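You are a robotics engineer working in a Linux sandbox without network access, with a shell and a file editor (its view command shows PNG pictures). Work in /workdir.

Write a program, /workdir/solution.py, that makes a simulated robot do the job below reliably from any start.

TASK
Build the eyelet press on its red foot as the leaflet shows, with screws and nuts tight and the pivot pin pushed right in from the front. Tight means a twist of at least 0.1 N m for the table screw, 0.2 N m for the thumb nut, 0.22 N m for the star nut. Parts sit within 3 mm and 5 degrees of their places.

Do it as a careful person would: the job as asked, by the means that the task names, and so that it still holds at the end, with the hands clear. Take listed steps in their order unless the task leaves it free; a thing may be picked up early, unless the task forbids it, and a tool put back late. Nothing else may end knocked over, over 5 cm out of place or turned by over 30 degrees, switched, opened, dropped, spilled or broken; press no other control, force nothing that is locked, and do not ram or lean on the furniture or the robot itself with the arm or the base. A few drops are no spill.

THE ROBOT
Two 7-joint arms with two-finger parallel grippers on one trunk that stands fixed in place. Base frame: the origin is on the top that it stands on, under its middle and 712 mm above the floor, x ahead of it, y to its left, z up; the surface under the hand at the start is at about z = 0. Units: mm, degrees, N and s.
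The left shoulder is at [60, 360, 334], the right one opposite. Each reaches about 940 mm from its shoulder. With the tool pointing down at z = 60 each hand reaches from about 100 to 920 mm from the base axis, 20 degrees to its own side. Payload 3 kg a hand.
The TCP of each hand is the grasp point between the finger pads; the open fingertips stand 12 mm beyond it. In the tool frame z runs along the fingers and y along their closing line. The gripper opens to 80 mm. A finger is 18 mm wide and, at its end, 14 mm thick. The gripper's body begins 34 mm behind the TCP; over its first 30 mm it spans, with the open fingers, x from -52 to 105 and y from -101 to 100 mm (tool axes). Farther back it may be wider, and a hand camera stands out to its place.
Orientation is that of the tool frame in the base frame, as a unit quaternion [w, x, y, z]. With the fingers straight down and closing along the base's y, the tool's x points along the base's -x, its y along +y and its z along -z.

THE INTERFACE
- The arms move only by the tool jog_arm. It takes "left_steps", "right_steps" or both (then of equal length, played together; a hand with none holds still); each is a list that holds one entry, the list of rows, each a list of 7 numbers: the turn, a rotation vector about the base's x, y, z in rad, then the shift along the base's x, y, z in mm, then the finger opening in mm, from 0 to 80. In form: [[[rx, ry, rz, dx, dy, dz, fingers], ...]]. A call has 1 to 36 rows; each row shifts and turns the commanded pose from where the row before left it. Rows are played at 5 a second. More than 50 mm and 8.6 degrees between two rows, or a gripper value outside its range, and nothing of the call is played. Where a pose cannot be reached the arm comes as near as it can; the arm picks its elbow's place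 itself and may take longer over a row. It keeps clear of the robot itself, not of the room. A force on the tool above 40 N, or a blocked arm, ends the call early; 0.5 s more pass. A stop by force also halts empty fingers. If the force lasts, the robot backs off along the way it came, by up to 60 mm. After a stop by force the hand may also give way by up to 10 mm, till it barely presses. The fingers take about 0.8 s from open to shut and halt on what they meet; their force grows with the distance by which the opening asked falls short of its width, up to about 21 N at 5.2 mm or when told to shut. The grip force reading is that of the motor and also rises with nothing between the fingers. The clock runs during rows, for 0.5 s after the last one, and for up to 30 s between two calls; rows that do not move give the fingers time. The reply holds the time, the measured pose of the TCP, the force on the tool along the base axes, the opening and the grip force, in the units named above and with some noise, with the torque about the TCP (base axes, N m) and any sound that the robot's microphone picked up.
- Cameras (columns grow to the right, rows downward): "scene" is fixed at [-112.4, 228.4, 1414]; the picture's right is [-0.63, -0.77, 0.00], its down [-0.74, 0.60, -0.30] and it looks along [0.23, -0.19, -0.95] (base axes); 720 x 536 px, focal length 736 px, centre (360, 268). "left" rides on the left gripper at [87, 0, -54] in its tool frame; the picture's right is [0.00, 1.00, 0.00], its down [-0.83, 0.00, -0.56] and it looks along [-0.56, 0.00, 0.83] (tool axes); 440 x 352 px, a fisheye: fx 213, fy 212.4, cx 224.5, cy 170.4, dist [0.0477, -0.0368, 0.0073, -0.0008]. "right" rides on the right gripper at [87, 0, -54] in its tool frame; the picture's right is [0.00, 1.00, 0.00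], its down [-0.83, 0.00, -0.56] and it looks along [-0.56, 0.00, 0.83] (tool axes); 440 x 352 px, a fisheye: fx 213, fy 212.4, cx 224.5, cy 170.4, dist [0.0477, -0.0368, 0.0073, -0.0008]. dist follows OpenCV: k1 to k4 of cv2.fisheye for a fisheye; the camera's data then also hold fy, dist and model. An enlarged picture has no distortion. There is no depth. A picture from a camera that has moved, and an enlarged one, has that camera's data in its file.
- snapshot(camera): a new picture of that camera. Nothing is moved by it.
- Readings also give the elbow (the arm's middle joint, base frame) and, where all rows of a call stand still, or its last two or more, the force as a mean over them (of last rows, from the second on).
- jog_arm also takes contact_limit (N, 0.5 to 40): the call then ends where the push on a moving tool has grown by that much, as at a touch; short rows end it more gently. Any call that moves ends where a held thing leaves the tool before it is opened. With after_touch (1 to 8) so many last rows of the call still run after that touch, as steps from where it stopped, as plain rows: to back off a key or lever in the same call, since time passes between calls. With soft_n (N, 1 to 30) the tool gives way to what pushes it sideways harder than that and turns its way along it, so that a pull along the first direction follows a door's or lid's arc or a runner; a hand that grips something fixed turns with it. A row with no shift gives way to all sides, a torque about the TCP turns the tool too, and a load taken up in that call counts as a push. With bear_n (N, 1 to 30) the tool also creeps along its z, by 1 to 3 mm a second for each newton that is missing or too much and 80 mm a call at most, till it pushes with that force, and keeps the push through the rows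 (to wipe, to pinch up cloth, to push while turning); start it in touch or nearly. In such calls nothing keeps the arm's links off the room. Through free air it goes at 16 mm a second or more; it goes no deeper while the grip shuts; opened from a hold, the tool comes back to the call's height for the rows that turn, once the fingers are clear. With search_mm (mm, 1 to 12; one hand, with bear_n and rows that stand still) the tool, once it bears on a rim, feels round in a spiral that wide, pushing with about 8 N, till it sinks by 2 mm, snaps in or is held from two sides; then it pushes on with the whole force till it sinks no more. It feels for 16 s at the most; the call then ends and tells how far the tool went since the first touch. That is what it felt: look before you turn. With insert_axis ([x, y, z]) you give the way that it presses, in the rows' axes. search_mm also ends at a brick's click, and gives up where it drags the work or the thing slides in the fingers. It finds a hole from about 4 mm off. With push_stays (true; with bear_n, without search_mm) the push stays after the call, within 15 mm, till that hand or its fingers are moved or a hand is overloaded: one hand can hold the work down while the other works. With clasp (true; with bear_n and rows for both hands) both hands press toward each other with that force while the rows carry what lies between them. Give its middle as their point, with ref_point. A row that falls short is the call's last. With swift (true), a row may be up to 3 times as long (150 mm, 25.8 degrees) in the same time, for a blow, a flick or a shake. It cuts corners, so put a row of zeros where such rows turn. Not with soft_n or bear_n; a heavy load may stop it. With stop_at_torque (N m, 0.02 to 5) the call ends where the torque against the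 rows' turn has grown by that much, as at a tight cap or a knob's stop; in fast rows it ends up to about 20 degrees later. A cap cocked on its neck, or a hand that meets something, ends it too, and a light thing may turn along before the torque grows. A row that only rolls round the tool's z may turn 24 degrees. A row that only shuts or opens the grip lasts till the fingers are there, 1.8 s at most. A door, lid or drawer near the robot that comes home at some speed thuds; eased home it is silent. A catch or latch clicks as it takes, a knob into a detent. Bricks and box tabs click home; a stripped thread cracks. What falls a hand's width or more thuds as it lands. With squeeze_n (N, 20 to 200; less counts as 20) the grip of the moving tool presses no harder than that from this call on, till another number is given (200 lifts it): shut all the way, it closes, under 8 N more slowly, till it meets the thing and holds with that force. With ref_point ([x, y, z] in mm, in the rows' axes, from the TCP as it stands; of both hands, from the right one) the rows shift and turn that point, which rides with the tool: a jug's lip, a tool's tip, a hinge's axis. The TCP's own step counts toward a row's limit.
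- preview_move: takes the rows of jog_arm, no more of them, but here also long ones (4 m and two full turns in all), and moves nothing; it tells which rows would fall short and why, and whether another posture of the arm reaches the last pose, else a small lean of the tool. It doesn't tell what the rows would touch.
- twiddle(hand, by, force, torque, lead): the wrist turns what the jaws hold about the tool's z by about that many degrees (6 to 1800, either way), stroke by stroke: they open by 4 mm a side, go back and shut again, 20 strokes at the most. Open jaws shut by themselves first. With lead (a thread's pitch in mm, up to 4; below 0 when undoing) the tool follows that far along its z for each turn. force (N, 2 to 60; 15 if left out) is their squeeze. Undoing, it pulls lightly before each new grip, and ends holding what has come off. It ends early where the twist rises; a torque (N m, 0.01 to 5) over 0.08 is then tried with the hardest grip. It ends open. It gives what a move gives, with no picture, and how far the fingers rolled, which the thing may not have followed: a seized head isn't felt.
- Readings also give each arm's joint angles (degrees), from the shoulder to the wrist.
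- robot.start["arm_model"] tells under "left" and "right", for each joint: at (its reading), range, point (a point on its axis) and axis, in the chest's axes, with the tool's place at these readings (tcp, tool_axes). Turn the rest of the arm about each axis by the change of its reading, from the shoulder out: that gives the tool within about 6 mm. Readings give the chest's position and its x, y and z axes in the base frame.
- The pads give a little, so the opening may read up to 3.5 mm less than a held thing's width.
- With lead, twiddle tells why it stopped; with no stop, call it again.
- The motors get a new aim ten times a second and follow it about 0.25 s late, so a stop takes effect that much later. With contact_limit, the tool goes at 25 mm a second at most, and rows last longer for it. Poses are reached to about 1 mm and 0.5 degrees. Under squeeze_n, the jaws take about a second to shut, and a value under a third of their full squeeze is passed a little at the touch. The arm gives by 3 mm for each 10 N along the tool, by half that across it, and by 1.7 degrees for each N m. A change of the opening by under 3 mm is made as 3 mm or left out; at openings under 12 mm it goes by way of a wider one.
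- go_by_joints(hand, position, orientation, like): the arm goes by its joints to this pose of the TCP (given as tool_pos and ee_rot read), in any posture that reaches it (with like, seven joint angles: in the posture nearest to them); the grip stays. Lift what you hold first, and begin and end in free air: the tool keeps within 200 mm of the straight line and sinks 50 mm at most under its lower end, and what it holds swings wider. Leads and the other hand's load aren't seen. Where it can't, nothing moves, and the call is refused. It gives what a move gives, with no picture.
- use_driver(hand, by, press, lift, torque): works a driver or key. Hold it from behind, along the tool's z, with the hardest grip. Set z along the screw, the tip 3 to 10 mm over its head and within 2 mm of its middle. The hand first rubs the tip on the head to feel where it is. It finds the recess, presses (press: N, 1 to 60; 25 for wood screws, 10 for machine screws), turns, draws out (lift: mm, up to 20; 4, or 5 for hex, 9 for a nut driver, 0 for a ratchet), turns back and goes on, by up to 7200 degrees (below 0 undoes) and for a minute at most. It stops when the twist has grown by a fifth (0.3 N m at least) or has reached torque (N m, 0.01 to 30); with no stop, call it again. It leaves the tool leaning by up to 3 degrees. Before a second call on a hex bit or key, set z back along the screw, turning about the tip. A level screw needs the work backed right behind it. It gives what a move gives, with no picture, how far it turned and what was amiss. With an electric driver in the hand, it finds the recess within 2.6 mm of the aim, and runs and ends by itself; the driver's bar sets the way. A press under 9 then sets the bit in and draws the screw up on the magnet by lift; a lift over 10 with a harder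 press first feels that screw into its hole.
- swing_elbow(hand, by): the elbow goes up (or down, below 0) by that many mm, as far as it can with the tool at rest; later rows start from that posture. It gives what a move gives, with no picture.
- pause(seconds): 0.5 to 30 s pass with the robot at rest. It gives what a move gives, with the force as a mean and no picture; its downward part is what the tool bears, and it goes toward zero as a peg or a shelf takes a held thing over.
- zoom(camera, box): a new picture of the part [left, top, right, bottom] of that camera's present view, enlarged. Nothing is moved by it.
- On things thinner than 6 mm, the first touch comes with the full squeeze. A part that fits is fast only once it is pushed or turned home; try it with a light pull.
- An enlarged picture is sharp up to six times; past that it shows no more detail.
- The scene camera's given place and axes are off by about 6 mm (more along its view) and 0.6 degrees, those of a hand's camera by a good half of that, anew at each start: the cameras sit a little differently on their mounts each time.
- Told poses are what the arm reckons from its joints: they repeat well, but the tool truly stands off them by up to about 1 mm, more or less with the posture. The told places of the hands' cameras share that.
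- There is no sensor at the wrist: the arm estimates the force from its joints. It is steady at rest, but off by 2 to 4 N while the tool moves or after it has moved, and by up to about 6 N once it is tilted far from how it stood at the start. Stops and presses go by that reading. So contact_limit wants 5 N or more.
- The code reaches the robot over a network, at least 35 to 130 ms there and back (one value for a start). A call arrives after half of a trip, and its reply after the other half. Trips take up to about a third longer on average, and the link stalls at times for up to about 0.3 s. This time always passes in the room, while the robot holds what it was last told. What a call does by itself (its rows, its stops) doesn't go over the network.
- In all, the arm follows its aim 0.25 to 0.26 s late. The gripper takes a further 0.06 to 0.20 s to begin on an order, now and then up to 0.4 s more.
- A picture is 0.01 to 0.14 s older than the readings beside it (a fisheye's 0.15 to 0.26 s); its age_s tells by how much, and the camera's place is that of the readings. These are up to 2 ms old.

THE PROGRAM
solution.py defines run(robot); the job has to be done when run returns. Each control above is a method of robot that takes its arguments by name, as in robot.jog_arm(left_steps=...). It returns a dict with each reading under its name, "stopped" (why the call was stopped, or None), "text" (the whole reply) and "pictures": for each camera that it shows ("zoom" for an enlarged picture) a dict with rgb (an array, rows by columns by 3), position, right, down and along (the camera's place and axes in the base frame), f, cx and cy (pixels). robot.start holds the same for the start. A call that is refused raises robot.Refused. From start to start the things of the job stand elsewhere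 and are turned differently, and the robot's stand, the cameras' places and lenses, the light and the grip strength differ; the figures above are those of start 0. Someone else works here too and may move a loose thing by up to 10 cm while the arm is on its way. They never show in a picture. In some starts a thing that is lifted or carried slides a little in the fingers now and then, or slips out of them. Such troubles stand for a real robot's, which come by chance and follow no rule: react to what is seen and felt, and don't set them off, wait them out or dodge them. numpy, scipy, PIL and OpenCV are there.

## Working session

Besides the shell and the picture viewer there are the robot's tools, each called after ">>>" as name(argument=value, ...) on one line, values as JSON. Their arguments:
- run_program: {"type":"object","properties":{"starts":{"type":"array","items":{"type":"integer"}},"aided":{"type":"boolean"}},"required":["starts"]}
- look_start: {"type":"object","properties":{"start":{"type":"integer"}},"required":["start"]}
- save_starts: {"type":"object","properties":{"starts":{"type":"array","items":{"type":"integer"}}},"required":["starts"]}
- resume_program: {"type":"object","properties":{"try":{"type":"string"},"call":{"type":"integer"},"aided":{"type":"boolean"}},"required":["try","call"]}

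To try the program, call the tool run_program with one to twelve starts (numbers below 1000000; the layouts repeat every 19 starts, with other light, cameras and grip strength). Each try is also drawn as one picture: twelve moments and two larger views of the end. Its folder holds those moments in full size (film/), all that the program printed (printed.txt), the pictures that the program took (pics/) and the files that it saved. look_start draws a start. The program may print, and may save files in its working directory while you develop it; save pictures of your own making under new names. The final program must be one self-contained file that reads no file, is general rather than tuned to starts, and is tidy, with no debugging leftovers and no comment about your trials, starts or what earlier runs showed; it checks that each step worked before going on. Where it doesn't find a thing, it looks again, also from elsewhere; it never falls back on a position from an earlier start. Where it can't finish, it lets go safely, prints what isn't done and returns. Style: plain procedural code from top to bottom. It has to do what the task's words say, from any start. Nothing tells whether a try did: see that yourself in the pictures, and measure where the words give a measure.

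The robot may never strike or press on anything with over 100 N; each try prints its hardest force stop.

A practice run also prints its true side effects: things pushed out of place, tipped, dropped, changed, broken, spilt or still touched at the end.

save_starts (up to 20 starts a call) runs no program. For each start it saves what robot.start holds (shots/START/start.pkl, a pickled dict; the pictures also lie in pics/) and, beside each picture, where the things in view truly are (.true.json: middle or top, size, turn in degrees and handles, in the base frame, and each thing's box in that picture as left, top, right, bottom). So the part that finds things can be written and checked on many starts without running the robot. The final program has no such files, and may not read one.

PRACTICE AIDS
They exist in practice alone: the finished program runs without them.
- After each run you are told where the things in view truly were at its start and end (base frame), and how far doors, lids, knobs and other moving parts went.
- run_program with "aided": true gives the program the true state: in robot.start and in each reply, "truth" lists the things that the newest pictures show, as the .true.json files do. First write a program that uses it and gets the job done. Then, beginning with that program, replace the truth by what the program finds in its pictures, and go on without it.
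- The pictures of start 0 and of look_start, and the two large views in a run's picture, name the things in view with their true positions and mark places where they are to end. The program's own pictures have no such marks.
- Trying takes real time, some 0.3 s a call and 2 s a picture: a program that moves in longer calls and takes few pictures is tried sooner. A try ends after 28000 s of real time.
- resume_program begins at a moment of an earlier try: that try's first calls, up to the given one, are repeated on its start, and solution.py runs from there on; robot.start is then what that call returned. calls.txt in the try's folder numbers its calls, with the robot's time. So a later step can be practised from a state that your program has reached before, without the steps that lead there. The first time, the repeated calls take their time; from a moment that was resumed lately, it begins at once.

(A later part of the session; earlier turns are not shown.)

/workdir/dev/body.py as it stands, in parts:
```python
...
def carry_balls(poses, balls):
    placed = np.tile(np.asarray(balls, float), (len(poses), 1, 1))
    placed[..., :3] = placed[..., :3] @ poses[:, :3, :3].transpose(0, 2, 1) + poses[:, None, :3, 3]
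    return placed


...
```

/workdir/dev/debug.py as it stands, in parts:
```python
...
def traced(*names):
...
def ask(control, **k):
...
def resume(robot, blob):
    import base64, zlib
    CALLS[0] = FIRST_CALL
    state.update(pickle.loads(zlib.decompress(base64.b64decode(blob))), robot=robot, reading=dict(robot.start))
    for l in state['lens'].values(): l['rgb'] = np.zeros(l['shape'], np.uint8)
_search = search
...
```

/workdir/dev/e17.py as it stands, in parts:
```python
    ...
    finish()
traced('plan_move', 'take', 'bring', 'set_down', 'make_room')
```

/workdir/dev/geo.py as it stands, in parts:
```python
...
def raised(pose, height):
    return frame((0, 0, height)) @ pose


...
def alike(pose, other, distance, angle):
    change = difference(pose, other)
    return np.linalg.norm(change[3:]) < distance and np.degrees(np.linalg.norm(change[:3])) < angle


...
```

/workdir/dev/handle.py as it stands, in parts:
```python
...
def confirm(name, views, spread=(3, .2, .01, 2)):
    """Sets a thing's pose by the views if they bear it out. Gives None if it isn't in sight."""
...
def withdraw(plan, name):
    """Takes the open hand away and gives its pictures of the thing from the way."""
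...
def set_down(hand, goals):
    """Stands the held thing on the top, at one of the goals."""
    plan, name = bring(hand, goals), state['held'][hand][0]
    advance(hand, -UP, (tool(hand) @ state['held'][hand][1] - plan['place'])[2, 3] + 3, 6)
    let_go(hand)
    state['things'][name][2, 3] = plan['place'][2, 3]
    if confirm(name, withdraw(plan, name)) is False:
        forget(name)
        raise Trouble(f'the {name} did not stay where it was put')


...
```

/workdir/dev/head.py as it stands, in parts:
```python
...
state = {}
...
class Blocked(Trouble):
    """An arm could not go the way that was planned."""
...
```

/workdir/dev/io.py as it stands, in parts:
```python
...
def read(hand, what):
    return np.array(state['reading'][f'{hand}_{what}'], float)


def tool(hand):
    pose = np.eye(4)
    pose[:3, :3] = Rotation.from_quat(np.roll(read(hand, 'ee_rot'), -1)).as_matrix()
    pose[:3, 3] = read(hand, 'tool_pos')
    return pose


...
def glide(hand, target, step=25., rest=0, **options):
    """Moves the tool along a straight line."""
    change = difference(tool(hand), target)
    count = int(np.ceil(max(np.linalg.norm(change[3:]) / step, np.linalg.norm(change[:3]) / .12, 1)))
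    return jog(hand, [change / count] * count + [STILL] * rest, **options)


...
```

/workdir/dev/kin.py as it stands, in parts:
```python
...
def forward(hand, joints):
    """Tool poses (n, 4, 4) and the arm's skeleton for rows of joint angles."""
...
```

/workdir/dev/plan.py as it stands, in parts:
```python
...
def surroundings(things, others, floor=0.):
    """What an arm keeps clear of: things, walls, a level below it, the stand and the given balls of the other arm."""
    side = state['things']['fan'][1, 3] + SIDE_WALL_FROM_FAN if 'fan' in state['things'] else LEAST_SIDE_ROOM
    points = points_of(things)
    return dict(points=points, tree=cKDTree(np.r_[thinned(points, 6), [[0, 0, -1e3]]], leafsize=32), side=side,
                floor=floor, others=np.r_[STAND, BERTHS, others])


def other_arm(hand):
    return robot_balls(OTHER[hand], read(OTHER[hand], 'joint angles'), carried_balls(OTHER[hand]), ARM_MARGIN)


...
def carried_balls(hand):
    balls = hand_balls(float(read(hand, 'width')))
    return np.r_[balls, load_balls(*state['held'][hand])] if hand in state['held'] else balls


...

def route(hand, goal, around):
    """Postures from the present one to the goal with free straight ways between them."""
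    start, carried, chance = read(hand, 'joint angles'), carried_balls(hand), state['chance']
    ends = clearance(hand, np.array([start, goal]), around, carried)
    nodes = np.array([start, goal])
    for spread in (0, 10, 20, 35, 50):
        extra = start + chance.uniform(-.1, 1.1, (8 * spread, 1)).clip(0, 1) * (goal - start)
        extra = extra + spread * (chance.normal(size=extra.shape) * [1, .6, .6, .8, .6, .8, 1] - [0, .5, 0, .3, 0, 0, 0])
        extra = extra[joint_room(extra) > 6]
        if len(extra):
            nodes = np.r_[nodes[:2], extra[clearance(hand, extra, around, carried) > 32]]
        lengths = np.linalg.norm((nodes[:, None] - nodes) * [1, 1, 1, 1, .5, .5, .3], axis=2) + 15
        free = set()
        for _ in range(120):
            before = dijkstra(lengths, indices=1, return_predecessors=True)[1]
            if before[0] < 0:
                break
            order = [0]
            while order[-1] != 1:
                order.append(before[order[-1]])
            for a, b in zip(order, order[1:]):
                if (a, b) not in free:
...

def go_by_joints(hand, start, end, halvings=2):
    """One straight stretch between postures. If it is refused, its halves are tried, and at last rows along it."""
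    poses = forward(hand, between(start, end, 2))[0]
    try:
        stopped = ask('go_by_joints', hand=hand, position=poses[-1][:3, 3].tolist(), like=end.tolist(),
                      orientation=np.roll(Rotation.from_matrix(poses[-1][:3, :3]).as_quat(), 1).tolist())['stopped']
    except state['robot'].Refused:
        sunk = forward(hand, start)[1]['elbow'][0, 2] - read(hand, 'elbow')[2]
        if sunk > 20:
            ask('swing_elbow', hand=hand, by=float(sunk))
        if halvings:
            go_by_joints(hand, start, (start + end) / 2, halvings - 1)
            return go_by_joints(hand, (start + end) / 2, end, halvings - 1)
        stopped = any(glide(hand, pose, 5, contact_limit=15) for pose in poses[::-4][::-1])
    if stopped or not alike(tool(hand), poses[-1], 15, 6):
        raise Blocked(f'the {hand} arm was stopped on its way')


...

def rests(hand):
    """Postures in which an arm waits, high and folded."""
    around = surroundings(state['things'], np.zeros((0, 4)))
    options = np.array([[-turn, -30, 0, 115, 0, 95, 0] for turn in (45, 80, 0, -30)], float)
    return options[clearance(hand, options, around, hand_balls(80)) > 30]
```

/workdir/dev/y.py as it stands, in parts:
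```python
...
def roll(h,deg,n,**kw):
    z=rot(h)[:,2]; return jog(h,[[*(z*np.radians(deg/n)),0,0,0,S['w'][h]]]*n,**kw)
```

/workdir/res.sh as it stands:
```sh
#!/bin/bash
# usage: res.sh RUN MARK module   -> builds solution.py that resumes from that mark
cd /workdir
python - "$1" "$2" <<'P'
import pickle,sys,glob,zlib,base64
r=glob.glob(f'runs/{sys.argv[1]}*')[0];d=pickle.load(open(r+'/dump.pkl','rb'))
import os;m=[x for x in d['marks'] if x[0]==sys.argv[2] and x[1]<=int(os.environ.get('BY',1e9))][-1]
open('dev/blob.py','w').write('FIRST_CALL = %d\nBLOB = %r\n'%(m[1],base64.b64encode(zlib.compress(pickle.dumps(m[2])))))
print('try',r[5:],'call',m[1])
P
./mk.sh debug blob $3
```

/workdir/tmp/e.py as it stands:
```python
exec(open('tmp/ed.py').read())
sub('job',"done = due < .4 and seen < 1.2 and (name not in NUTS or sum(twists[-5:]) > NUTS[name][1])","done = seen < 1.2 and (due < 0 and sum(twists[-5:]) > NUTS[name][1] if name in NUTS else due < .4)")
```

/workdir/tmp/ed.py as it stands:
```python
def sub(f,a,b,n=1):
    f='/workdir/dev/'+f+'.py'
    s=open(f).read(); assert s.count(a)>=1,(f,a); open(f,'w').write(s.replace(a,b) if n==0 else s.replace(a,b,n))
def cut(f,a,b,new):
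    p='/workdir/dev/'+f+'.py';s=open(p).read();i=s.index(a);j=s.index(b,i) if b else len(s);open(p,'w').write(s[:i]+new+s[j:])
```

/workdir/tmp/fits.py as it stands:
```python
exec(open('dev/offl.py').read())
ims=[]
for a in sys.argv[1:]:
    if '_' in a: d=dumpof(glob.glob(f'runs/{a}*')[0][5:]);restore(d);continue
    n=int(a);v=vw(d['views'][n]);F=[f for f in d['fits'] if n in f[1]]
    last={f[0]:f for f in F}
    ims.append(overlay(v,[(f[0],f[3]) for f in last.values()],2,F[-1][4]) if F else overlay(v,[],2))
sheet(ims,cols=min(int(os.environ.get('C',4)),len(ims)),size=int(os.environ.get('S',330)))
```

```bash
cd /workdir && python - <<'E'
exec(open('tmp/ed.py').read())
sub('plan','''def route(hand, goal, around):
    """Postures from the present one to the goal with free straight ways between them."""''','''def route(hand, goal, around, detour):
    """Postures from the present one to the goal with free straight ways between them."""''')
sub('plan',"for spread in (0, 10, 20, 35, 50):","for spread in (0, 10, 20, 35, 50)[2 * detour:]:")
sub('plan',"        free = set()\n","        lengths[:2, :2] *= not detour\n        free = set()\n")
cut('plan',"def go_by_joints","def rests",'''def go_by_joints(hand, posture):
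    pose = forward(hand, posture)[0][0]
    stopped = ask('go_by_joints', hand=hand, position=pose[:3, 3].tolist(), like=posture.tolist(),
                  orientation=np.roll(Rotation.from_matrix(pose[:3, :3]).as_quat(), 1).tolist())['stopped']
    if stopped or not alike(tool(hand), pose, 15, 6):
        raise Blocked(f'the {hand} arm was stopped on its way')


def travel(hand, goal, floor=100.):
    """Takes the arm through free air to a posture. Where the robot refuses a stretch, it tries other ways, also from higher up."""
    state['plans'].pop(hand, None)
    floor = min(floor, (carry_balls(tool(hand)[None], carried_balls(hand))[0] @ [0, 0, 1, -1]).min() - 12)
    around = surroundings(state['things'], other_arm(hand), floor)
    for refusals in range(10):
        try:
            for stop in route(hand, goal, around, refusals > 0):
                start = read(hand, 'joint angles')
                count = int(np.ceil(((np.abs(stop - start) - 1) / [45, 45, 50, 50, 70, 70, 150]).max()))
                for posture in np.linspace(start, stop, count + 1)[1:]:
                    go_by_joints(hand, posture)
            return
        except state['robot'].Refused:
            if refusals % 3 == 2:
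                glide(hand, raised(tool(hand), 30), 5, contact_limit=10)
    raise Blocked(f'the robot finds no way for the {hand} arm')


''')
E
grep -n "go_by_joints(" dev/{plan,survey,handle,job,drive}.py; python tmp/fits.py 054_start103 0 1 2 3 4 5 6; cat dev/fit.py | sed -n 1,112p
```

```text
dev/plan.py:192:def go_by_joints(hand, posture):
dev/plan.py:211:                    go_by_joints(hand, posture)
def project(view, points):
    """Pixels of points that are given in the camera's frame."""
    return points[..., :2] / np.maximum(points[..., 2:], 1.) * view['f'] + view['centre']


def hidden(points, eye, planes):
    """Which points have a solid between them and the eye."""
    if not len(planes) or not len(points):
        return np.zeros(len(points), bool)
    start = planes[..., :3] @ points.T + planes[..., 3:]
    slope = (planes[..., :3] @ eye + planes[..., 3])[..., None] - start
    cut = -start / np.where(np.abs(slope) < 1e-9, 1e-9, slope)
    enter = np.where(slope <= -1e-9, cut, 0).max(1)
    leave = np.where(slope > -1e-9, cut, 1).min(1)
    return (leave > enter).any(0)


def in_sight(model, view, to_camera, blockers=None):
    """Indices of the model's edge samples that the picture shows; blockers are planes in the camera's frame."""
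    eye = inv(to_camera)[:3, 3]
    ray = unit(eye - model['points'])
    one, two = dot(ray, model['face1']), dot(ray, model['face2'])
    seen = np.where(model['smooth'], one * two < 0, np.maximum(one, two) > .05)
    points = carry(to_camera, model['points'])
    pixels = project(view, points)
    seen &= (points[:, 2] > 20) & (pixels > 4).all(1) & (pixels < view['size'] - 4).all(1)
    seen &= np.abs(dot(ray, model['along'])) < .985
    index = np.flatnonzero(seen)
    index = index[~hidden(model['points'][index], eye, model['planes'])]
    if blockers is not None:
        index = index[~hidden(points[index], np.zeros(3), blockers)]
    return index


def edge_profiles(model, view, to_camera, index, reach):
    """Pixels and normals of the samples, and the edge strength along each normal, a pixel a step."""
    pixels = project(view, carry(to_camera, model['points'][index]))
    ahead = project(view, carry(to_camera, model['points'][index] + .1 * model['along'][index]))
    along = unit(ahead - pixels)
    normal = along[:, ::-1] * [1, -1]
    line = pixels[:, None] - .5 + np.arange(-reach - 2, reach + 3)[:, None] * normal[:, None]
    colours = sum(cv2.remap(view['tone'], (line + s * along[:, None]).astype(np.float32), None, cv2.INTER_LINEAR,
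                            borderMode=cv2.BORDER_REPLICATE) for s in (-2, 0, 2)) / 3
    return pixels, normal, np.linalg.norm(colours[:, 2:] - colours[:, :-2], axis=2) / view['grain']


def nearest_edges(strength, reach):
    """For each profile, the offset and the sureness of its likeliest edge."""
    left, mid, right = strength[:, :-2], strength[:, 1:-1], strength[:, 2:]
    offsets = np.arange(-reach, reach + 1)
    sure = np.where((mid >= left) & (mid > right), mid * mid / (mid * mid + 30), 0)
    merit = sure * np.minimum(mid, 60) ** .3 / (1 + (1.5 * offsets / reach) ** 2)
    pick = np.arange(len(mid)), merit.argmax(1)
    shift = .5 * (left[pick] - right[pick]) / np.minimum(left[pick] - 2 * mid[pick] + right[pick], -1e-6)
    return offsets[pick[1]] + np.clip(shift, -.5, .5), sure[pick]


def rough_fit(model, views, placed, spread):
    """Of many unknowns drawn within the spread, those that lay most of the model on edges."""
    best, samples = np.zeros(len(spread)), []
    steps = [placed(.1 * e) for e in np.eye(len(best))]
    for k, (view, to_camera) in enumerate(zip(views, placed(best))):
        index = in_sight(model, view, to_camera, view.get('blockers'))
        if len(index) >= 8:
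            index = index[::1 + len(index) // 150]
            pixels, normal, _ = edge_profiles(model, view, to_camera, index, 1)
            slopes = 10 * np.array([project(view, carry(step[k], model['points'][index])) - pixels for step in steps])
            kinds = np.round(np.arctan2(normal[:, 1], normal[:, 0]) * 8 / np.pi).astype(int) % 8
            samples.append((np.array(list(edge_maps(view, 1).values())), kinds, pixels, slopes, model['weight'][index]))
    for share in (1, .5, .25, .1):
        tries = np.r_[[best], best + share * spread * state['chance'].normal(size=(600, len(best)))]
        merit = -.01 * dot(tries / spread, tries / spread)
        for maps, kinds, pixels, slopes, weight in samples:
            spots = np.clip(pixels + np.tensordot(tries, slopes, 1), 0, np.array(maps.shape[:0:-1]) - 1).astype(int)
            merit += maps[kinds, spots[..., 1], spots[..., 0]] @ weight / weight.sum() / len(samples)
        best = tries[merit.argmax()]
    return best


def fit(model, views, placed, spread, reaches=None):
    """The unknowns that lay the model's edges on the pictures' edges.

    placed(x) gives the model's pose in each view's camera frame; spread is how far each unknown may be from 0.
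    Edges are sought within each of the reaches (pixels) in turn, or without them within the whole spread.
    """
    spread = np.array(spread, float)
    x = np.zeros(len(spread)) if reaches else rough_fit(model, views, placed, spread)
    for reach in reaches or (5, 4, 3, 2, 2):
        matches = []
        for view, to_camera in zip(views, placed(x)):
            index = in_sight(model, view, to_camera, view.get('blockers'))
            if len(index) < 8:
                matches.append((np.zeros((0, 3)), np.zeros((0, 2)), np.zeros(0), np.zeros(0)))
                continue
            pixels, normal, strength = edge_profiles(model, view, to_camera, index, reach)
            offset, sure = nearest_edges(strength, reach)
            weight = model['weight'][index]
            matches.append((model['points'][index], normal, dot(normal, pixels) + offset, sure * weight / weight.mean()))

        def misses(values):
            return np.concatenate([dot(m[1], project(view, carry(to_camera, m[0]))) - m[2]
                                   for m, view, to_camera in zip(matches, views, placed(values))])
        weight = np.concatenate([m[3] for m in matches])
        miss = misses(x)
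        slopes = np.array([(misses(x + 1e-3 * e) - miss) * 1e3 for e in np.eye(len(x))]).T
        step = np.zeros(len(x))
        for scale in np.maximum(reach * np.array([.6, .4, .3, .2, .2]), .7):
            w = weight / (1 + ((miss + slopes @ step) / scale) ** 2) ** 2 / (9 + scale ** 2)
            step = -np.linalg.solve(slopes.T @ (slopes * w[:, None]) + np.diag(spread ** -2),
                                    slopes.T @ (w * miss) + x / spread ** 2)
        x = x + step
    return x
```

View /workdir/tmp/a.png

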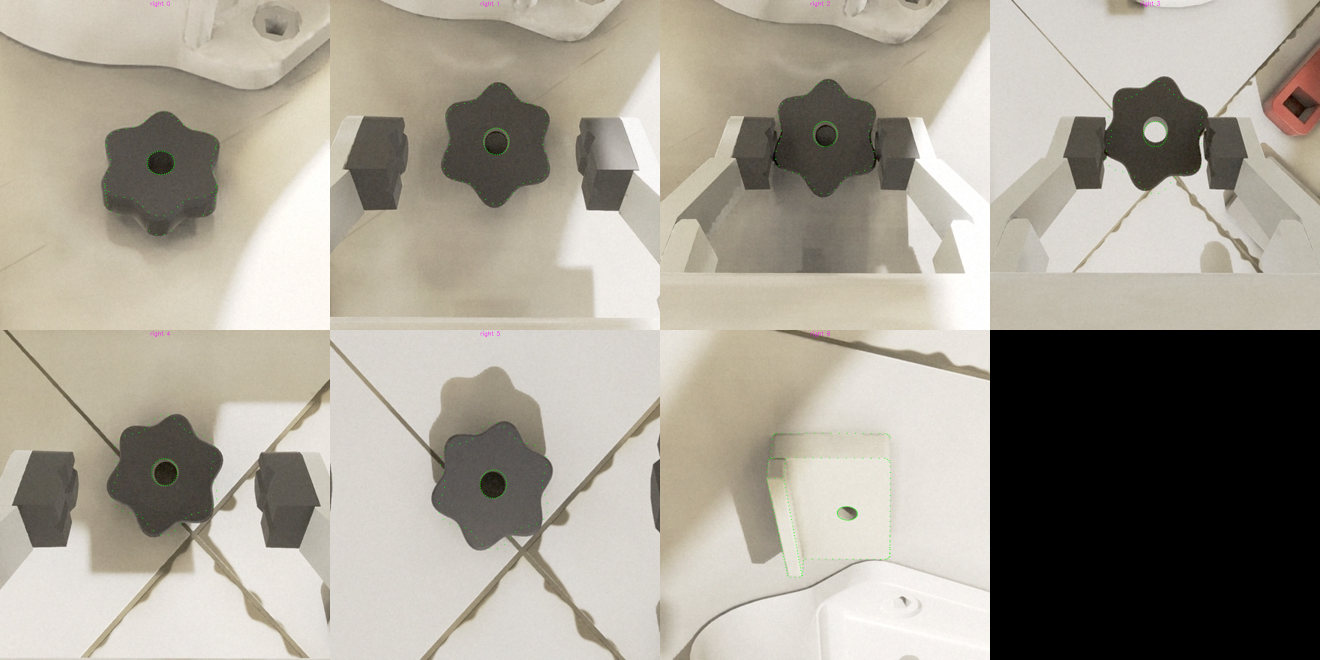

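```bash
cd /workdir && python - <<'E'
exec(open('tmp/ed.py').read())
sub('handle',"if confirm(name, withdraw(plan, name)) is False:","if confirm(name, withdraw(plan, name), (3, .2, .01, 7)) is False:")
sub('e17',"traced('plan_move', 'take', 'bring', 'set_down', 'make_room')\n","")
sub('debug',"    for l in state['lens'].values(): l['rgb']","    state.setdefault('doubted', [])\n    for l in state['lens'].values(): l['rgb']")
E
./res.sh 041_start73 "take_stock parts" e17
```

```text
try 041_start73 call 135
2371 /workdir/solution.py
```

>>> resume_program(try="041_start73", call=135)

```text
start 73: the program ran to its end; ended at 178 s after 20 calls; force stops 0; side effects: none; picture: runs/056_start73/film.png
truly, at the start (base frame, mm): press table middle [323.0, 282.0, 4.0], turned 124.0 degrees; eyelet anvil middle [428.0, 77.0, 17.0], turned 112.0 degrees; edge guide middle [224.0, 393.0, 9.0], turned -141.0 degrees; spacer tube middle [239.0, 264.0, 30.0], turned 70.0 degrees; press arm middle [465.0, 346.0, 39.0], turned 13.0 degrees; return spring middle [211.0, 324.0, 13.0], turned -15.0 degrees; press ram middle [412.0, -221.0, 52.0], turned -87.0 degrees; press lever middle [307.0, -88.0, 16.0], turned 121.0 degrees; pivot pin middle [316.0, -224.0, 20.0], turned -87.0 degrees; table screw middle [404.0, -76.0, 19.0], turned -87.0 degrees; table screw middle [406.0, -119.0, 19.0], turned -87.0 degrees; thumb nut middle [265.0, 11.0, 8.0], turned -84.0 degrees; star nut middle [159.0, -151.0, 8.0], turned -98.0 degrees; desk fan vanes middle [414.0, 543.0, 265.0], turned to 0.0 degrees (shut 0.0, open 180.0); leaflet middle [573.0, 9.0, 133.0], turned -85.0 degrees; desk fan middle [455.0, 551.0, 200.0], turned -80.0 degrees
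truly, at the end (base frame, mm): press table middle [323.0, 282.0, 4.0], turned 124.0 degrees; eyelet anvil middle [428.0, 77.0, 17.0], turned 112.0 degrees; edge guide middle [224.0, 393.0, 9.0], turned -141.0 degrees; spacer tube middle [239.0, 264.0, 30.0], turned 70.0 degrees; press arm middle [465.0, 346.0, 39.0], turned 13.0 degrees; clamp collar middle [81.0, 460.0, 4.0], turned -61.0 degrees; return spring middle [211.0, 324.0, 13.0], turned -15.0 degrees; press ram middle [412.0, -221.0, 52.0], turned -87.0 degrees; press lever middle [307.0, -88.0, 16.0], turned 121.0 degrees; pivot pin middle [316.0, -224.0, 20.0], turned -87.0 degrees; table screw middle [404.0, -76.0, 19.0], turned -87.0 degrees; table screw middle [406.0, -119.0, 19.0], turned -87.0 degrees; thumb nut middle [265.0, 11.0, 8.0], turned -84.0 degrees; star nut middle [159.0, -151.0, 8.0], turned -98.0 degrees; desk fan vanes middle [414.0, 543.0, 265.0], turned to 0.0 degrees (shut 0.0, open 180.0); desk fan speed dial middle [386.0, 539.0, 47.0], turned to 0.0 degrees (shut 0.0, open 120.0)
truly, parts that move: desk fan vanes turns from 0 (shut) to 180 (open) degrees: 0 at the start, 0 to 0 on the way, 0 at the end; desk fan speed dial turns from 0 (shut) to 120 (open) degrees: 0 at the start, 0 to 0 on the way, 0 at the end
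collar 109.19804361326153 the fingers missed the collar
```

```bash
cd /workdir && cat runs/056_start73/log.txt | cut -c1-220 | head -90
```

```text
[135 95s] plan_move collar <dict> <24> [(0.0 0.0 0.0 | 0.0 0.0 0.0)] 25.50 <function firm at 0x7eff7e7e1d00> 36  -> None cpu 1.1
[135 95s] plan_move collar <dict> <32> {limit=36 anyhow=False} -> None cpu 1.3
[135 95s] plan_move collar <dict> <24> [(0.0 0.0 0.0 | 0.0 0.0 0.0)] 25.50 <function firm at 0x7eff7e7e1d00> 55  -> None cpu 1.1
[135 95s] plan_move collar <dict> <32> {limit=55 anyhow=False} -> None cpu 1.5
[135 95s] plan_move collar <dict> <24> [(0.0 0.0 0.0 | 0.0 0.0 0.0)] 25.50 <function firm at 0x7eff7e7e1d00> 55  -> None cpu 1.1
[135 95s] plan_move collar <dict> <32> {limit=55 anyhow=False} -> None cpu 1.5
[135 95s] plan_move collar <dict> <24> [(0.0 0.0 0.0 | 0.0 0.0 0.0)] 25.50 <function firm at 0x7eff7e7e1d00> 55  -> None cpu 1.1
[135 95s] plan_move collar <dict> <32> {limit=55 anyhow=False} -> None cpu 1.5
[135 95s] plan_move collar <dict> <24> [(0.0 0.0 0.0 | 0.0 0.0 0.0)] 25.50 <function firm at 0x7eff7e7e1d00> 55  -> None cpu 1.1
[135 95s] plan_move collar <dict> <32> {limit=55 anyhow=False} -> None cpu 1.5
[135 95s] plan_move collar <dict> <24> [(0.0 0.0 0.0 | 0.0 0.0 0.0)] 25.50 <function firm at 0x7eff7e7e1d00> 55  -> None cpu 1.0
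[135 95s] plan_move collar <dict> <32> {limit=55 anyhow=False} -> None cpu 1.4
[135 95s] plan_move collar <dict> <24> [(0.0 0.0 0.0 | 0.0 0.0 0.0)] 25.50 <function firm at 0x7eff7e7e1d00> 55  -> None cpu 1.1
[135 95s] plan_move collar <dict> <32> {limit=55 anyhow=False} -> None cpu 1.5
[135 95s] plan_move collar <dict> <24> [(0.0 0.0 0.0 | 0.0 0.0 0.0)] 25.50 <function firm at 0x7eff7e7e1d00> 55  -> None cpu 1.0
[135 95s] plan_move collar <dict> <32> {limit=55 anyhow=False} -> None cpu 1.5
[135 95s] plan_move collar <dict> <24> [(0.0 0.0 0.0 | 0.0 0.0 0.0)] 25.50 <function firm at 0x7eff7e7e1d00> 55  -> None cpu 1.0
[135 95s] plan_move collar <dict> <32> {limit=55 anyhow=False} -> None cpu 1.4
[135 95s] plan_move collar <dict> <24> [(0.0 0.0 0.0 | 0.0 0.0 0.0)] 25.50 <function firm at 0x7eff7e7e1d00> 55  -> None cpu 1.1
[135 95s] plan_move collar <dict> <32> {limit=55 anyhow=False} -> None cpu 1.5
[135 95s] plan_move collar <dict> <24> [(0.0 0.0 0.0 | 0.0 0.0 0.0)] 25.50 <function firm at 0x7eff7e7e1d00> 55  -> None cpu 1.0
[135 95s] plan_move collar <dict> <32> {limit=55 anyhow=False} -> None cpu 1.4
[135 95s] plan_move collar <dict> <24> [(0.0 0.0 0.0 | 0.0 0.0 0.0)] 25.50 <function firm at 0x7eff7e7e1d00> 55  -> None cpu 1.0
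[135 95s] plan_move collar <dict> <32> {limit=55 anyhow=False} -> None cpu 1.5
[135 95s] make_room collar <24> 55 <function fetch.<locals>.any_plan_for at 0x7eff7e7ac860>  -> False cpu 26.8
[135 95s] plan_move collar <dict> <24> [(0.0 0.0 0.0 | 0.0 0.0 0.0)] 25.50 <function firm at 0x7eff7e7e1d00> 120  -> None cpu 1.1
[135 95s] plan_move collar <dict> <32> {limit=120 anyhow=False} -> <left tilt 52 cost 41 87 wait -45 at (87.7 481.1 16.5 | 75.0 52.0 -0.0) top [123. 516. 301.]> cpu 2.6
[135 95s] plan_move collar <dict> <24> [(0.0 0.0 0.0 | 0.0 0.0 0.0)] 25.50 <function firm at 0x7eff7e7e1d00> 120  -> <left tilt 0 cost 3 3 wait -45 at (140.0 -60.0 13.2 | 135.0 0.0 0.0) top [140. -60. 158.]> cpu 2.4
[142 136s]    fit collar [0]  d [-0.24 -0.03 -0.  ] [0. 0. 0.] score 0.56 sight 1.00
[146 152s]    fit collar [1]  d [-0.83  0.92  0.02] [-0. -0. -0.] score 0.68 sight 1.00
[151 161s] take collar <left tilt 52 cost 41 87 wait -45 at (87.7 481.1 16.5 | 75.0 52.0 -0.0) top [123. 516. 301.]> RAISED Blocked('the fingers missed the collar')
[155 178s] MARK end
[155 178s] real 129 cpu 39
```

```bash
cd /workdir && ls runs/056_start73/film | head -20; python tmp/fits.py 056_start73 0 1; python - <<'E'
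import cv2
a=cv2.imread('/workdir/runs/056_start73/film.png');print(a.shape)
E
```

```text
00_0s.png
01_11s.png
02_22s.png
03_34s.png
04_52s.png
05_67s.png
06_72s.png
07_86s.png
08_127s.png
09_144s.png
10_161s.png
11_178s.png
(1000, 1280, 3)
```

View /workdir/tmp/a.png

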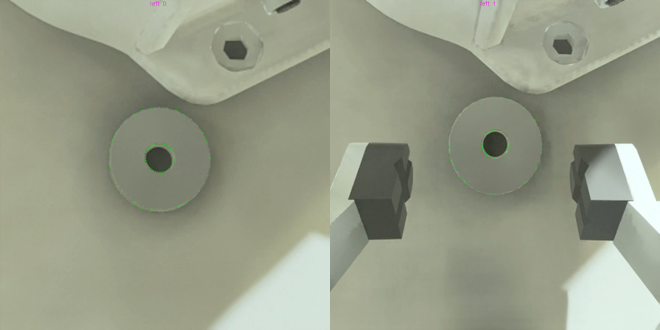

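```bash
cd /workdir && grep -l "def slide" dev_old*/*.py runs/*/solution.py | head; grep -h -A22 "def slide" $(grep -l "def slide" dev_old*/*.py runs/*/solution.py | tail -1) | head -60; cat runs/037_start16/printed.txt | head -20; tail -20 runs/037_start16/log.txt | cut -c1-200
```

```text
dev_old3/handle.py
dev_old4/handle.py
dev_old5/handle.py
dev_old6/handle.py
runs/036_start38/solution.py
runs/036_start39/solution.py
runs/036_start43/solution.py
runs/036_start45/solution.py
runs/036_start48/solution.py
runs/036_start50/solution.py
def slide(name, plan):
    """Draws a flat thing along the top, with the shut fingertips pressing on it."""
    hand, way = plan['hand'], plan['place'][:3, 0]
    set_fingers(hand, LOOKING_GAP)
    target = come_over(name, plan) @ plan['place'] @ plan['grip']
    set_fingers(hand, 0)
    advance(hand, -UP, (tool(hand) - target)[2, 3] + 1, 6)
    if not alike(tool(hand), target, 3.5, 2):
        raise Blocked(f'the fingertips did not get onto the {name}')
    start, pressing = tool(hand), dict(bear_n=8, insert_axis=[0, 0, -1])
    jog(hand, [STILL] * 4, **pressing)
    jog(hand, [[0, 0, 0, *way * plan['length'] / 25]] * 25, **pressing)
    state['things'][name] = frame((tool(hand) - start)[:3, 3] * [1, 1, 0]) @ state['things'][name]
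    careful(hand, raised(tool(hand), 30), 2, 20)
    there = confirm(name, regard(hand, name, state['things'][name]), (8, .2, .01, 15))
    careful(hand, plan['bend'], limit=15)
    go_out(plan)
    if not there:
        forget(name)
        raise Trouble(f'the {name} did not slide along')


def in_holder(name):
[14 22s] square right [-0.    0.71 -0.71] True
[16 30s] 60 at [ -0.28   0.2  -60.39] [ 1.98  0.3  -7.5 ] None
[17 32s] 45 at [  0.78   0.6  -46.6 ] [ 0.42  0.1  -7.07] None
[18 34s]   > jog_arm stopped in row 4 (right hand): the force on the tool changed by as much as was asked (hand on the other arm); the commanded pose now lies on the row's line, as far along as the to
[18 34s] 35 at [  1.56   0.6  -43.7 ] [-1.63  0.2  -7.  ] stopped in row 4 (right hand): the force on the tool changed by as much as was asked (hand on the other arm); the commanded pose now lies on t
[19 35s]   > jog_arm stopped in row 3 (right hand): the force on the tool changed by as much as was asked (hand on the other arm); the commanded pose now lies on the row's line, as far along as the to
[19 35s] 28 at [  1.34   0.7  -40.66] [-4.45  0.   -6.15] stopped in row 3 (right hand): the force on the tool changed by as much as was asked (hand on the other arm); the commanded pose now lies on t
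[20 36s]   > jog_arm stopped in row 4 (right hand): the force on the tool changed by as much as was asked (hand on the other arm); the commanded pose now lies on the row's line, as far along as the to
[20 36s] 24 at [  1.56   1.   -37.9 ] [-6.58 -0.4  -6.01] stopped in row 4 (right hand): the force on the tool changed by as much as was asked (hand on the other arm); the commanded pose now lies on t
[31 57s] facing left [-0. -1. -0.] True
[36 66s] facing right [-0.  1. -0.] True
[38 75s] 60 at [  0.2  -0.1 -60.9] [-0.5  0.2 -7.1] None
[39 77s] 45 at [ -0.5   0.3 -44.6] [-0.5  0.2 -7.1] None
[40 78s] 35 at [  0.1  -0.3 -35.2] [-0.5  0.2 -7. ] None
[41 80s] 28 at [  0.4  -0.3 -27.7] [-0.4  0.2 -7.1] None
[42 81s] 24 at [ -0.2   0.5 -24.2] [-0.5  0.2 -7.1] None
[43 82s] 15 at [  0.1  -0.3 -14.6] [-0.5  0.2 -7. ] None
[44 84s] 8 at [ 0.5  0.2 -8. ] [-0.4  0.2 -7.1] None
[55 105s] MARK end
[55 105s] real 63 cpu 1
```

```bash
cd /workdir && grep -H -B7 -A1 "\] slide " runs/*/log.txt | cut -c1-230 | head -70; grep -h -A28 "def plan_slide" dev_old6/*.py; grep -h "LOOKING_GAP =" dev_old6/*.py
```

```text
runs/036_start43/log.txt-[1125 1815s] MARK mount spring
runs/036_start43/log.txt-[1125 1815s] plan_move collar <dict> <24> [(0.0 0.0 0.0 | 0.0 0.0 0.0)] 25.50 None 36  -> None cpu 9.9
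runs/036_start43/log.txt-[1125 1815s] plan_move collar <dict> <32> {limit=36} -> <right tilt -30 cost 15 35 wait 30 at (160.9 267.3 16.6 | 135.0 -30.0 0.0) top [239. 267. 158.]> cpu 9.4
runs/036_start43/log.txt-[1125 1815s] plan_move collar <dict> <24> [(0.0 0.0 0.0 | 0.0 0.0 0.0)] 25.50 None 36  -> <right tilt 30 cost 1 10 wait 30 at (280.0 180.0 16.6 | -135.0 30.0 0.0) top [280. 180. 162.]> cpu 48.1
runs/036_start43/log.txt-[1125 1815s] plan_slide collar <dict> 20.24  -> <right tilt 55 cost 15 0 wait 30 at (174.4 259.4 22.3 | -30.0 55.0 -0.0) top [174. 182. 164.]> cpu 3.0
runs/036_start43/log.txt-[1130 1852s]    fit collar [260]  d [-1.3   0.06 -0.  ] [ 0.   -0.   -0.02] score 0.62 sight 1.00
runs/036_start43/log.txt-[1132 1858s]    fit collar [261]  d [ 0.79  0.06 -0.  ] [-0.  0.  0.] score 0.42 sight 0.06
runs/036_start43/log.txt:[1132 1858s] slide collar <right tilt 55 cost 15 0 wait 30 at (174.4 259.4 22.3 | -30.0 55.0 -0.0) top [174. 182. 164.]> RAISED Trouble('the collar is not where it was')
runs/036_start43/log.txt-[1132 1858s] TROUBLE mount collar the collar is not where it was
--
runs/036_start43/log.txt-[1225 1907s]    found collar (160.9 267.3 0.9 | -0.0 0.0 -0.0) 0.61* 0.44 0.40 0.25
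runs/036_start43/log.txt-[1225 1907s] refresh  -> None cpu 6.4
runs/036_start43/log.txt-[1225 1907s] plan_move collar <dict> <24> [(0.0 0.0 0.0 | 0.0 0.0 0.0)] 25.50 None 36  -> None cpu 10.5
runs/036_start43/log.txt-[1225 1907s] plan_move collar <dict> <32> {limit=36} -> None cpu 10.9
runs/036_start43/log.txt-[1225 1907s] plan_slide collar <dict> 36  -> <right tilt 55 cost 15 0 wait -45 at (174.4 259.4 22.3 | -30.0 55.0 -0.0) top [237. 197. 180.]> cpu 3.8
runs/036_start43/log.txt-[1230 1944s]    fit collar [337]  d [-1.6  0.3 -0. ] [0.   0.   0.01] score 0.70 sight 1.00
runs/036_start43/log.txt-[1232 1952s]    fit collar [338]  d [ 0.77 -0.31 -0.  ] [0. 0. 0.] score 0.37 sight 0.05
runs/036_start43/log.txt:[1232 1952s] slide collar <right tilt 55 cost 15 0 wait -45 at (174.4 259.4 22.3 | -30.0 55.0 -0.0) top [237. 197. 180.]> RAISED Trouble('the collar is not where it was')
runs/036_start43/log.txt-[1232 1952s] TROUBLE mount collar the collar is not where it was
--
runs/036_start43/log.txt-[1324 2001s]    found collar (160.8 267.1 1.1 | -0.0 0.0 -0.0) 0.64* 0.40 0.37 0.32
runs/036_start43/log.txt-[1324 2001s] refresh  -> None cpu 7.1
runs/036_start43/log.txt-[1324 2001s] plan_move collar <dict> <24> [(0.0 0.0 0.0 | 0.0 0.0 0.0)] 25.50 None 36  -> None cpu 12.5
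runs/036_start43/log.txt-[1324 2001s] plan_move collar <dict> <32> {limit=36} -> None cpu 12.5
runs/036_start43/log.txt-[1324 2001s] plan_slide collar <dict> 36  -> <right tilt 55 cost 15 0 wait -45 at (174.4 259.3 22.3 | -30.0 55.0 -0.0) top [237. 196. 180.]> cpu 4.7
runs/036_start43/log.txt-[1330 2040s]    fit collar [414]  d [-1.71  0.47 -0.  ] [0.   0.   0.01] score 0.69 sight 1.00
runs/036_start43/log.txt-[1332 2048s]    fit collar [415]  d [ 1.09 -0.19 -0.  ] [0. 0. 0.] score 0.31 sight 0.05
runs/036_start43/log.txt:[1332 2048s] slide collar <right tilt 55 cost 15 0 wait -45 at (174.4 259.3 22.3 | -30.0 55.0 -0.0) top [237. 196. 180.]> RAISED Trouble('the collar is not where it was')
runs/036_start43/log.txt-[1332 2048s] TROUBLE mount collar the collar is not where it was
--
runs/036_start43/log.txt-[1425 2098s]    found collar (161.1 267.5 0.6 | 0.0 0.0 -0.0) 0.61* 0.43 0.42 0.38
runs/036_start43/log.txt-[1425 2098s] refresh  -> None cpu 6.7
runs/036_start43/log.txt-[1425 2098s] plan_move collar <dict> <24> [(0.0 0.0 0.0 | 0.0 0.0 0.0)] 25.50 None 36  -> None cpu 11.2
runs/036_start43/log.txt-[1425 2098s] plan_move collar <dict> <32> {limit=36} -> None cpu 11.0
runs/036_start43/log.txt-[1425 2098s] plan_slide collar <dict> 36  -> <right tilt 55 cost 15 0 wait -45 at (174.7 259.7 22.3 | -30.0 55.0 -0.0) top [237. 197. 180.]> cpu 4.1
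runs/036_start43/log.txt-[1430 2135s]    fit collar [491]  d [-1.89 -0.33 -0.  ] [0.   0.   0.01] score 0.70 sight 1.00
runs/036_start43/log.txt-[1432 2143s]    fit collar [492]  d [ 1.15  0.32 -0.  ] [-0.  0.  0.] score 0.34 sight 0.05
runs/036_start43/log.txt:[1432 2143s] slide collar <right tilt 55 cost 15 0 wait -45 at (174.7 259.7 22.3 | -30.0 55.0 -0.0) top [237. 197. 180.]> RAISED Trouble('the collar is not where it was')
runs/036_start43/log.txt-[1432 2143s] TROUBLE mount collar the collar is not where it was
--
runs/036_start43/log.txt-[1525 2194s]    found collar (160.8 267.4 0.8 | -0.0 -0.0 -0.0) 0.63* 0.42 0.39 0.25
runs/036_start43/log.txt-[1525 2194s] refresh  -> None cpu 7.0
runs/036_start43/log.txt-[1525 2194s] plan_move collar <dict> <24> [(0.0 0.0 0.0 | 0.0 0.0 0.0)] 25.50 None 36  -> None cpu 11.4
runs/036_start43/log.txt-[1525 2194s] plan_move collar <dict> <32> {limit=36} -> None cpu 11.0
runs/036_start43/log.txt-[1525 2194s] plan_slide collar <dict> 36  -> <right tilt 55 cost 15 0 wait -45 at (174.4 259.6 22.3 | -30.0 55.0 -0.0) top [237. 197. 180.]> cpu 4.0
runs/036_start43/log.txt-[1531 2233s]    fit collar [568]  d [-1.49 -0.17 -0.  ] [0.   0.   0.01] score 0.70 sight 1.00
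runs/036_start43/log.txt-[1533 2241s]    fit collar [569]  d [ 0.69  0.28 -0.  ] [-0.  0.  0.] score 0.43 sight 0.06
runs/036_start43/log.txt:[1533 2241s] slide collar <right tilt 55 cost 15 0 wait -45 at (174.4 259.6 22.3 | -30.0 55.0 -0.0) top [237. 197. 180.]> RAISED Trouble('the collar is not where it was')
runs/036_start43/log.txt-[1533 2241s] TROUBLE mount collar the collar is not where it was
--
runs/036_start43/log.txt-[1626 2291s]    found collar (160.9 267.3 0.8 | -0.0 0.0 -0.0) 0.63* 0.39 0.37 0.34
runs/036_start43/log.txt-[1626 2291s] refresh  -> None cpu 7.2
runs/036_start43/log.txt-[1626 2291s] plan_move collar <dict> <24> [(0.0 0.0 0.0 | 0.0 0.0 0.0)] 25.50 None 36  -> None cpu 10.9
runs/036_start43/log.txt-[1626 2291s] plan_move collar <dict> <32> {limit=36} -> None cpu 11.4
runs/036_start43/log.txt-[1626 2291s] plan_slide collar <dict> 36  -> <right tilt 55 cost 15 0 wait -45 at (174.5 259.5 22.3 | -30.0 55.0 -0.0) top [237. 197. 180.]> cpu 3.9
runs/036_start43/log.txt-[1631 2328s]    fit collar [645]  d [-1.31  0.06 -0.  ] [0. 0. 0.] score 0.61 sight 1.00
runs/036_start43/log.txt-[1633 2336s]    fit collar [646]  d [ 0.33  0.08 -0.  ] [-0.  0.  0.] score 0.33 sight 0.05
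runs/036_start43/log.txt:[1633 2336s] slide collar <right tilt 55 cost 15 0 wait -45 at (174.5 259.5 22.3 | -30.0 55.0 -0.0) top [237. 197. 180.]> RAISED Trouble('the collar is not where it was')
runs/036_start43/log.txt-[1633 2336s] TROUBLE mount collar the collar is not where it was
--
runs/036_start45/log.txt-[133 85s] MARK stock
runs/036_start45/log.txt-[133 85s] plan_move table <dict> [[0 (334.1 -35.3 20.0 | -90.3 0.0 0.0)] [0 (334.1 -35.3 20.0 | 89.7 -0.0 -0.0)]] [(0.0 0.0 0.0 | 0.0 0.0 0.0)] 25.00 None 36  -> None cpu 0.8
runs/036_start45/log.txt-[133 85s] plan_move table <dict> <32> {limit=36} -> None cpu 0.7
runs/036_start45/log.txt-[133 85s] plan_slide table <dict> 36  -> <right tilt 20 cost 14 0 wait 30 at (304.8 136.9 22.4 | 97.4 20.0 0.0) top [305. 137. 167.]> cpu 3.1
runs/036_start45/log.txt-[139 126s]    fit table [91]  d [-1.15 -0.39 -0.01] [-0.   -0.   -0.14] score 0.77 sight 1.00
runs/036_start45/log.txt-[141 132s]    fit table [92]  d [ 0.08  0.23 -0.01] [-0.   -0.   -0.06] score 0.68 sight 0.61
runs/036_start45/log.txt-[152 151s]    fit table [93]  d [ 6.27 -4.55  0.  ] [ 0.   -0.   -0.23] score 0.29 sight 0.64
runs/036_start45/log.txt:[154 160s] slide table <right tilt 20 cost 14 0 wait 30 at (304.8 136.9 22.4 | 97.4 20.0 0.0) top [305. 137. 167.]>  -> None cpu 0.2
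runs/036_start45/log.txt-[154 160s] plan_move table <dict> [[0 (334.1 -35.3 20.0 | -90.3 0.0 0.0)] [0 (334.1 -35.3 20.0 | 89.7 -0.0 -0.0)]] [(0.0 0.0 0.0 | 0.0 0.0 0.0)] 25.00 None 36  -> <right tilt 15 cost 10 15 wait 30 at (304.
--
def plan_slide(name, things, limit):
    """The cheapest way to draw a flat thing to where there is more room, with the shut fingertips on it; or None."""
    others = without(things, name)
    (x, height, radius), best, obstacles = PATCHES[name], None, cKDTree(points_of(others))
    outline = thinned(carry(things[name], model_of(name)['skin']), 5)
    scenes, starts = {hand: scenes_for(hand, others) for hand in HANDS}, [things[name] @ frame((x, 0, 0), yaw) for yaw in ANY_WAY]
    for length in (100, 55) if things[name][2, 3] < 4 and not fallen(things[name]) else ():
        ways = np.linspace(0, length, 5)
        now, *then = roominess([(outline + shift)[:, :2] for shift in [0, *[length * start[:3, 0] for start in starts]]], others)
        places = [((70 - room) / 6, start) for room, start in zip(then, starts)
                  if room > now - 30 and obstacles.query([outline + way * start[:3, 0] for way in ways[1:]])[0].min() > 6]
        for hand, tilt in product(HANDS, (40, 55, 20)) if places else ():
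            press = frame((radius, 0, height), tilt=tilt) @ FLIP @ frame((9, 0, -12))
            plan = reach(hand, name, places, press, LOOKING_GAP - PLAY, scenes[hand], [frame((way, 0, 0)) for way in ways], limit=limit)
            if plan:
                best, limit = dict(plan, length=length), plan['cost']
    return best


def free_places(name, things):
    """Rows of a cost and a pose on the top with room round it: upright or, if it has fallen over, also as it lay."""
    others, last, rows = without(things, name), things[name] if name in things else state['trail'][name][0], []
    spots = np.array([[x, y] for x in range(140, 520, 20) for y in range(-420, 421, 20)], float)
    ways = [(0, UPRIGHT[kind(name)][0][0]), (15, grounded(name, last))][:1 + fallen(last)]
    for (cost, resting), yaw in product(ways, range(0, 360, 45)):
        outline = thinned(carry(frame(yaw=yaw) @ resting, model_of(name)['skin']) * [1, 1, 0], 15)
        room = roominess(spots[:, None] + outline[:, :2], others)
        for _ in range(4):
            best = spots[room.argmax()]
LOOKING_GAP = 30.
```

```bash
cd /workdir && grep -A14 "\] slide " runs/036_start45/log.txt | cut -c1-260 | head -40; grep -H "\] slide " runs/*/log.txt | grep -v 036_start43 | cut -c1-230
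```

```text
[154 160s] slide table <right tilt 20 cost 14 0 wait 30 at (304.8 136.9 22.4 | 97.4 20.0 0.0) top [305. 137. 167.]>  -> None cpu 0.2
[154 160s] plan_move table <dict> [[0 (334.1 -35.3 20.0 | -90.3 0.0 0.0)] [0 (334.1 -35.3 20.0 | 89.7 -0.0 -0.0)]] [(0.0 0.0 0.0 | 0.0 0.0 0.0)] 25.00 None 36  -> <right tilt 15 cost 10 15 wait 30 at (304.1 173.1 15.7 | -98.0 15.0 0.0) top [304. 173. 161.]> cp
[159 170s]    fit table [94]  d [-0.28 -0.58 -0.  ] [ 0.   -0.    0.16] score 0.18 sight 1.00
[159 170s] take table <right tilt 15 cost 10 15 wait 30 at (304.1 173.1 15.7 | -98.0 15.0 0.0) top [304. 173. 161.]> RAISED Trouble('the table is not where it was')
[159 170s] TROUBLE mount table the table is not where it was
[159 170s] MARK trouble
[250 203s]    fit tray [102, 119, 132, 147, 162]  d [ 0.13 -0.11  0.  ] [ 0.   -0.    0.01] score 0.60 sight 4.45
[250 203s]    fit driver [97, 159, 115, 129, 144]  d [-0.07  0.03  0.  ] [ 0.    0.   -0.02] score 0.57 sight 5.00
[250 203s]    fit anvil [103, 163, 119, 133, 148]  d [-0.15  0.03 -0.  ] [ 0. -0.  0.] score 0.58 sight 5.00
[250 203s]    fit guide [110, 163, 123, 138, 153]  d [-0.06 -0.12 -0.  ] [-0.    0.   -0.02] score 0.61 sight 5.00
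[250 203s]    fit thumb [96, 115, 158, 128, 143]  d [-0.07 -0.23  0.  ] [ 0.  0. -0.] score 0.62 sight 5.00
[250 203s]    fit tube [98, 116, 159, 145, 130]  d [-0.04  0.04  0.  ] [-0.   -0.   -0.05] score 0.67 sight 5.00
[250 203s]    fit arm [104, 163, 120, 134, 149]  d [-0.06 -0.08 -0.  ] [0.   0.   0.03] score 0.52 sight 4.95
[250 203s]    fit spring [159, 99, 117, 131, 145]  d [-0.13  0.07  0.  ] [ 0.  0. -0.] score 0.46 sight 5.00
[250 203s]    fit collar [98, 159, 145, 116, 130]  d [0.15 0.1  0.  ] [-0. -0. -0.] score 0.61 sight 5.00
runs/036_start45/log.txt:[154 160s] slide table <right tilt 20 cost 14 0 wait 30 at (304.8 136.9 22.4 | 97.4 20.0 0.0) top [305. 137. 167.]>  -> None cpu 0.2
runs/036_start54/log.txt:[2040 1635s] slide guide <left tilt 55 cost 23 0 wait -45 at (225.3 401.1 24.3 | 68.9 55.0 0.0) top [225. 401. 309.]> RAISED Blocked('the left hand was stopped: stopped in row 17 (left hand): the arm was b
runs/036_start54/log.txt:[2235 1800s] slide guide <left tilt 55 cost 43 0 wait -45 at (225.3 401.1 24.3 | 68.9 55.0 0.0) top [225. 401. 309.]> RAISED Trouble('the guide did not slide along')
runs/036_start54/log.txt:[3628 2848s] slide collar <left tilt 55 cost 43 0 wait -45 at (87.2 481.7 22.3 | 75.0 55.0 -0.0) top [ 87. 532. 167.]> RAISED Trouble('the collar is not where it was')
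runs/036_start54/log.txt:[4069 3066s] slide collar <left tilt 55 cost 43 0 wait -45 at (86.9 482.1 21.8 | 75.0 55.0 -0.0) top [ 87. 532. 167.]> RAISED Trouble('the collar is not where it was')
runs/036_start54/log.txt:[4251 3174s] slide collar <left tilt 55 cost 43 0 wait -45 at (87.0 481.6 22.3 | 75.0 55.0 -0.0) top [ 87. 532. 167.]> RAISED Trouble('the collar is not where it was')
```

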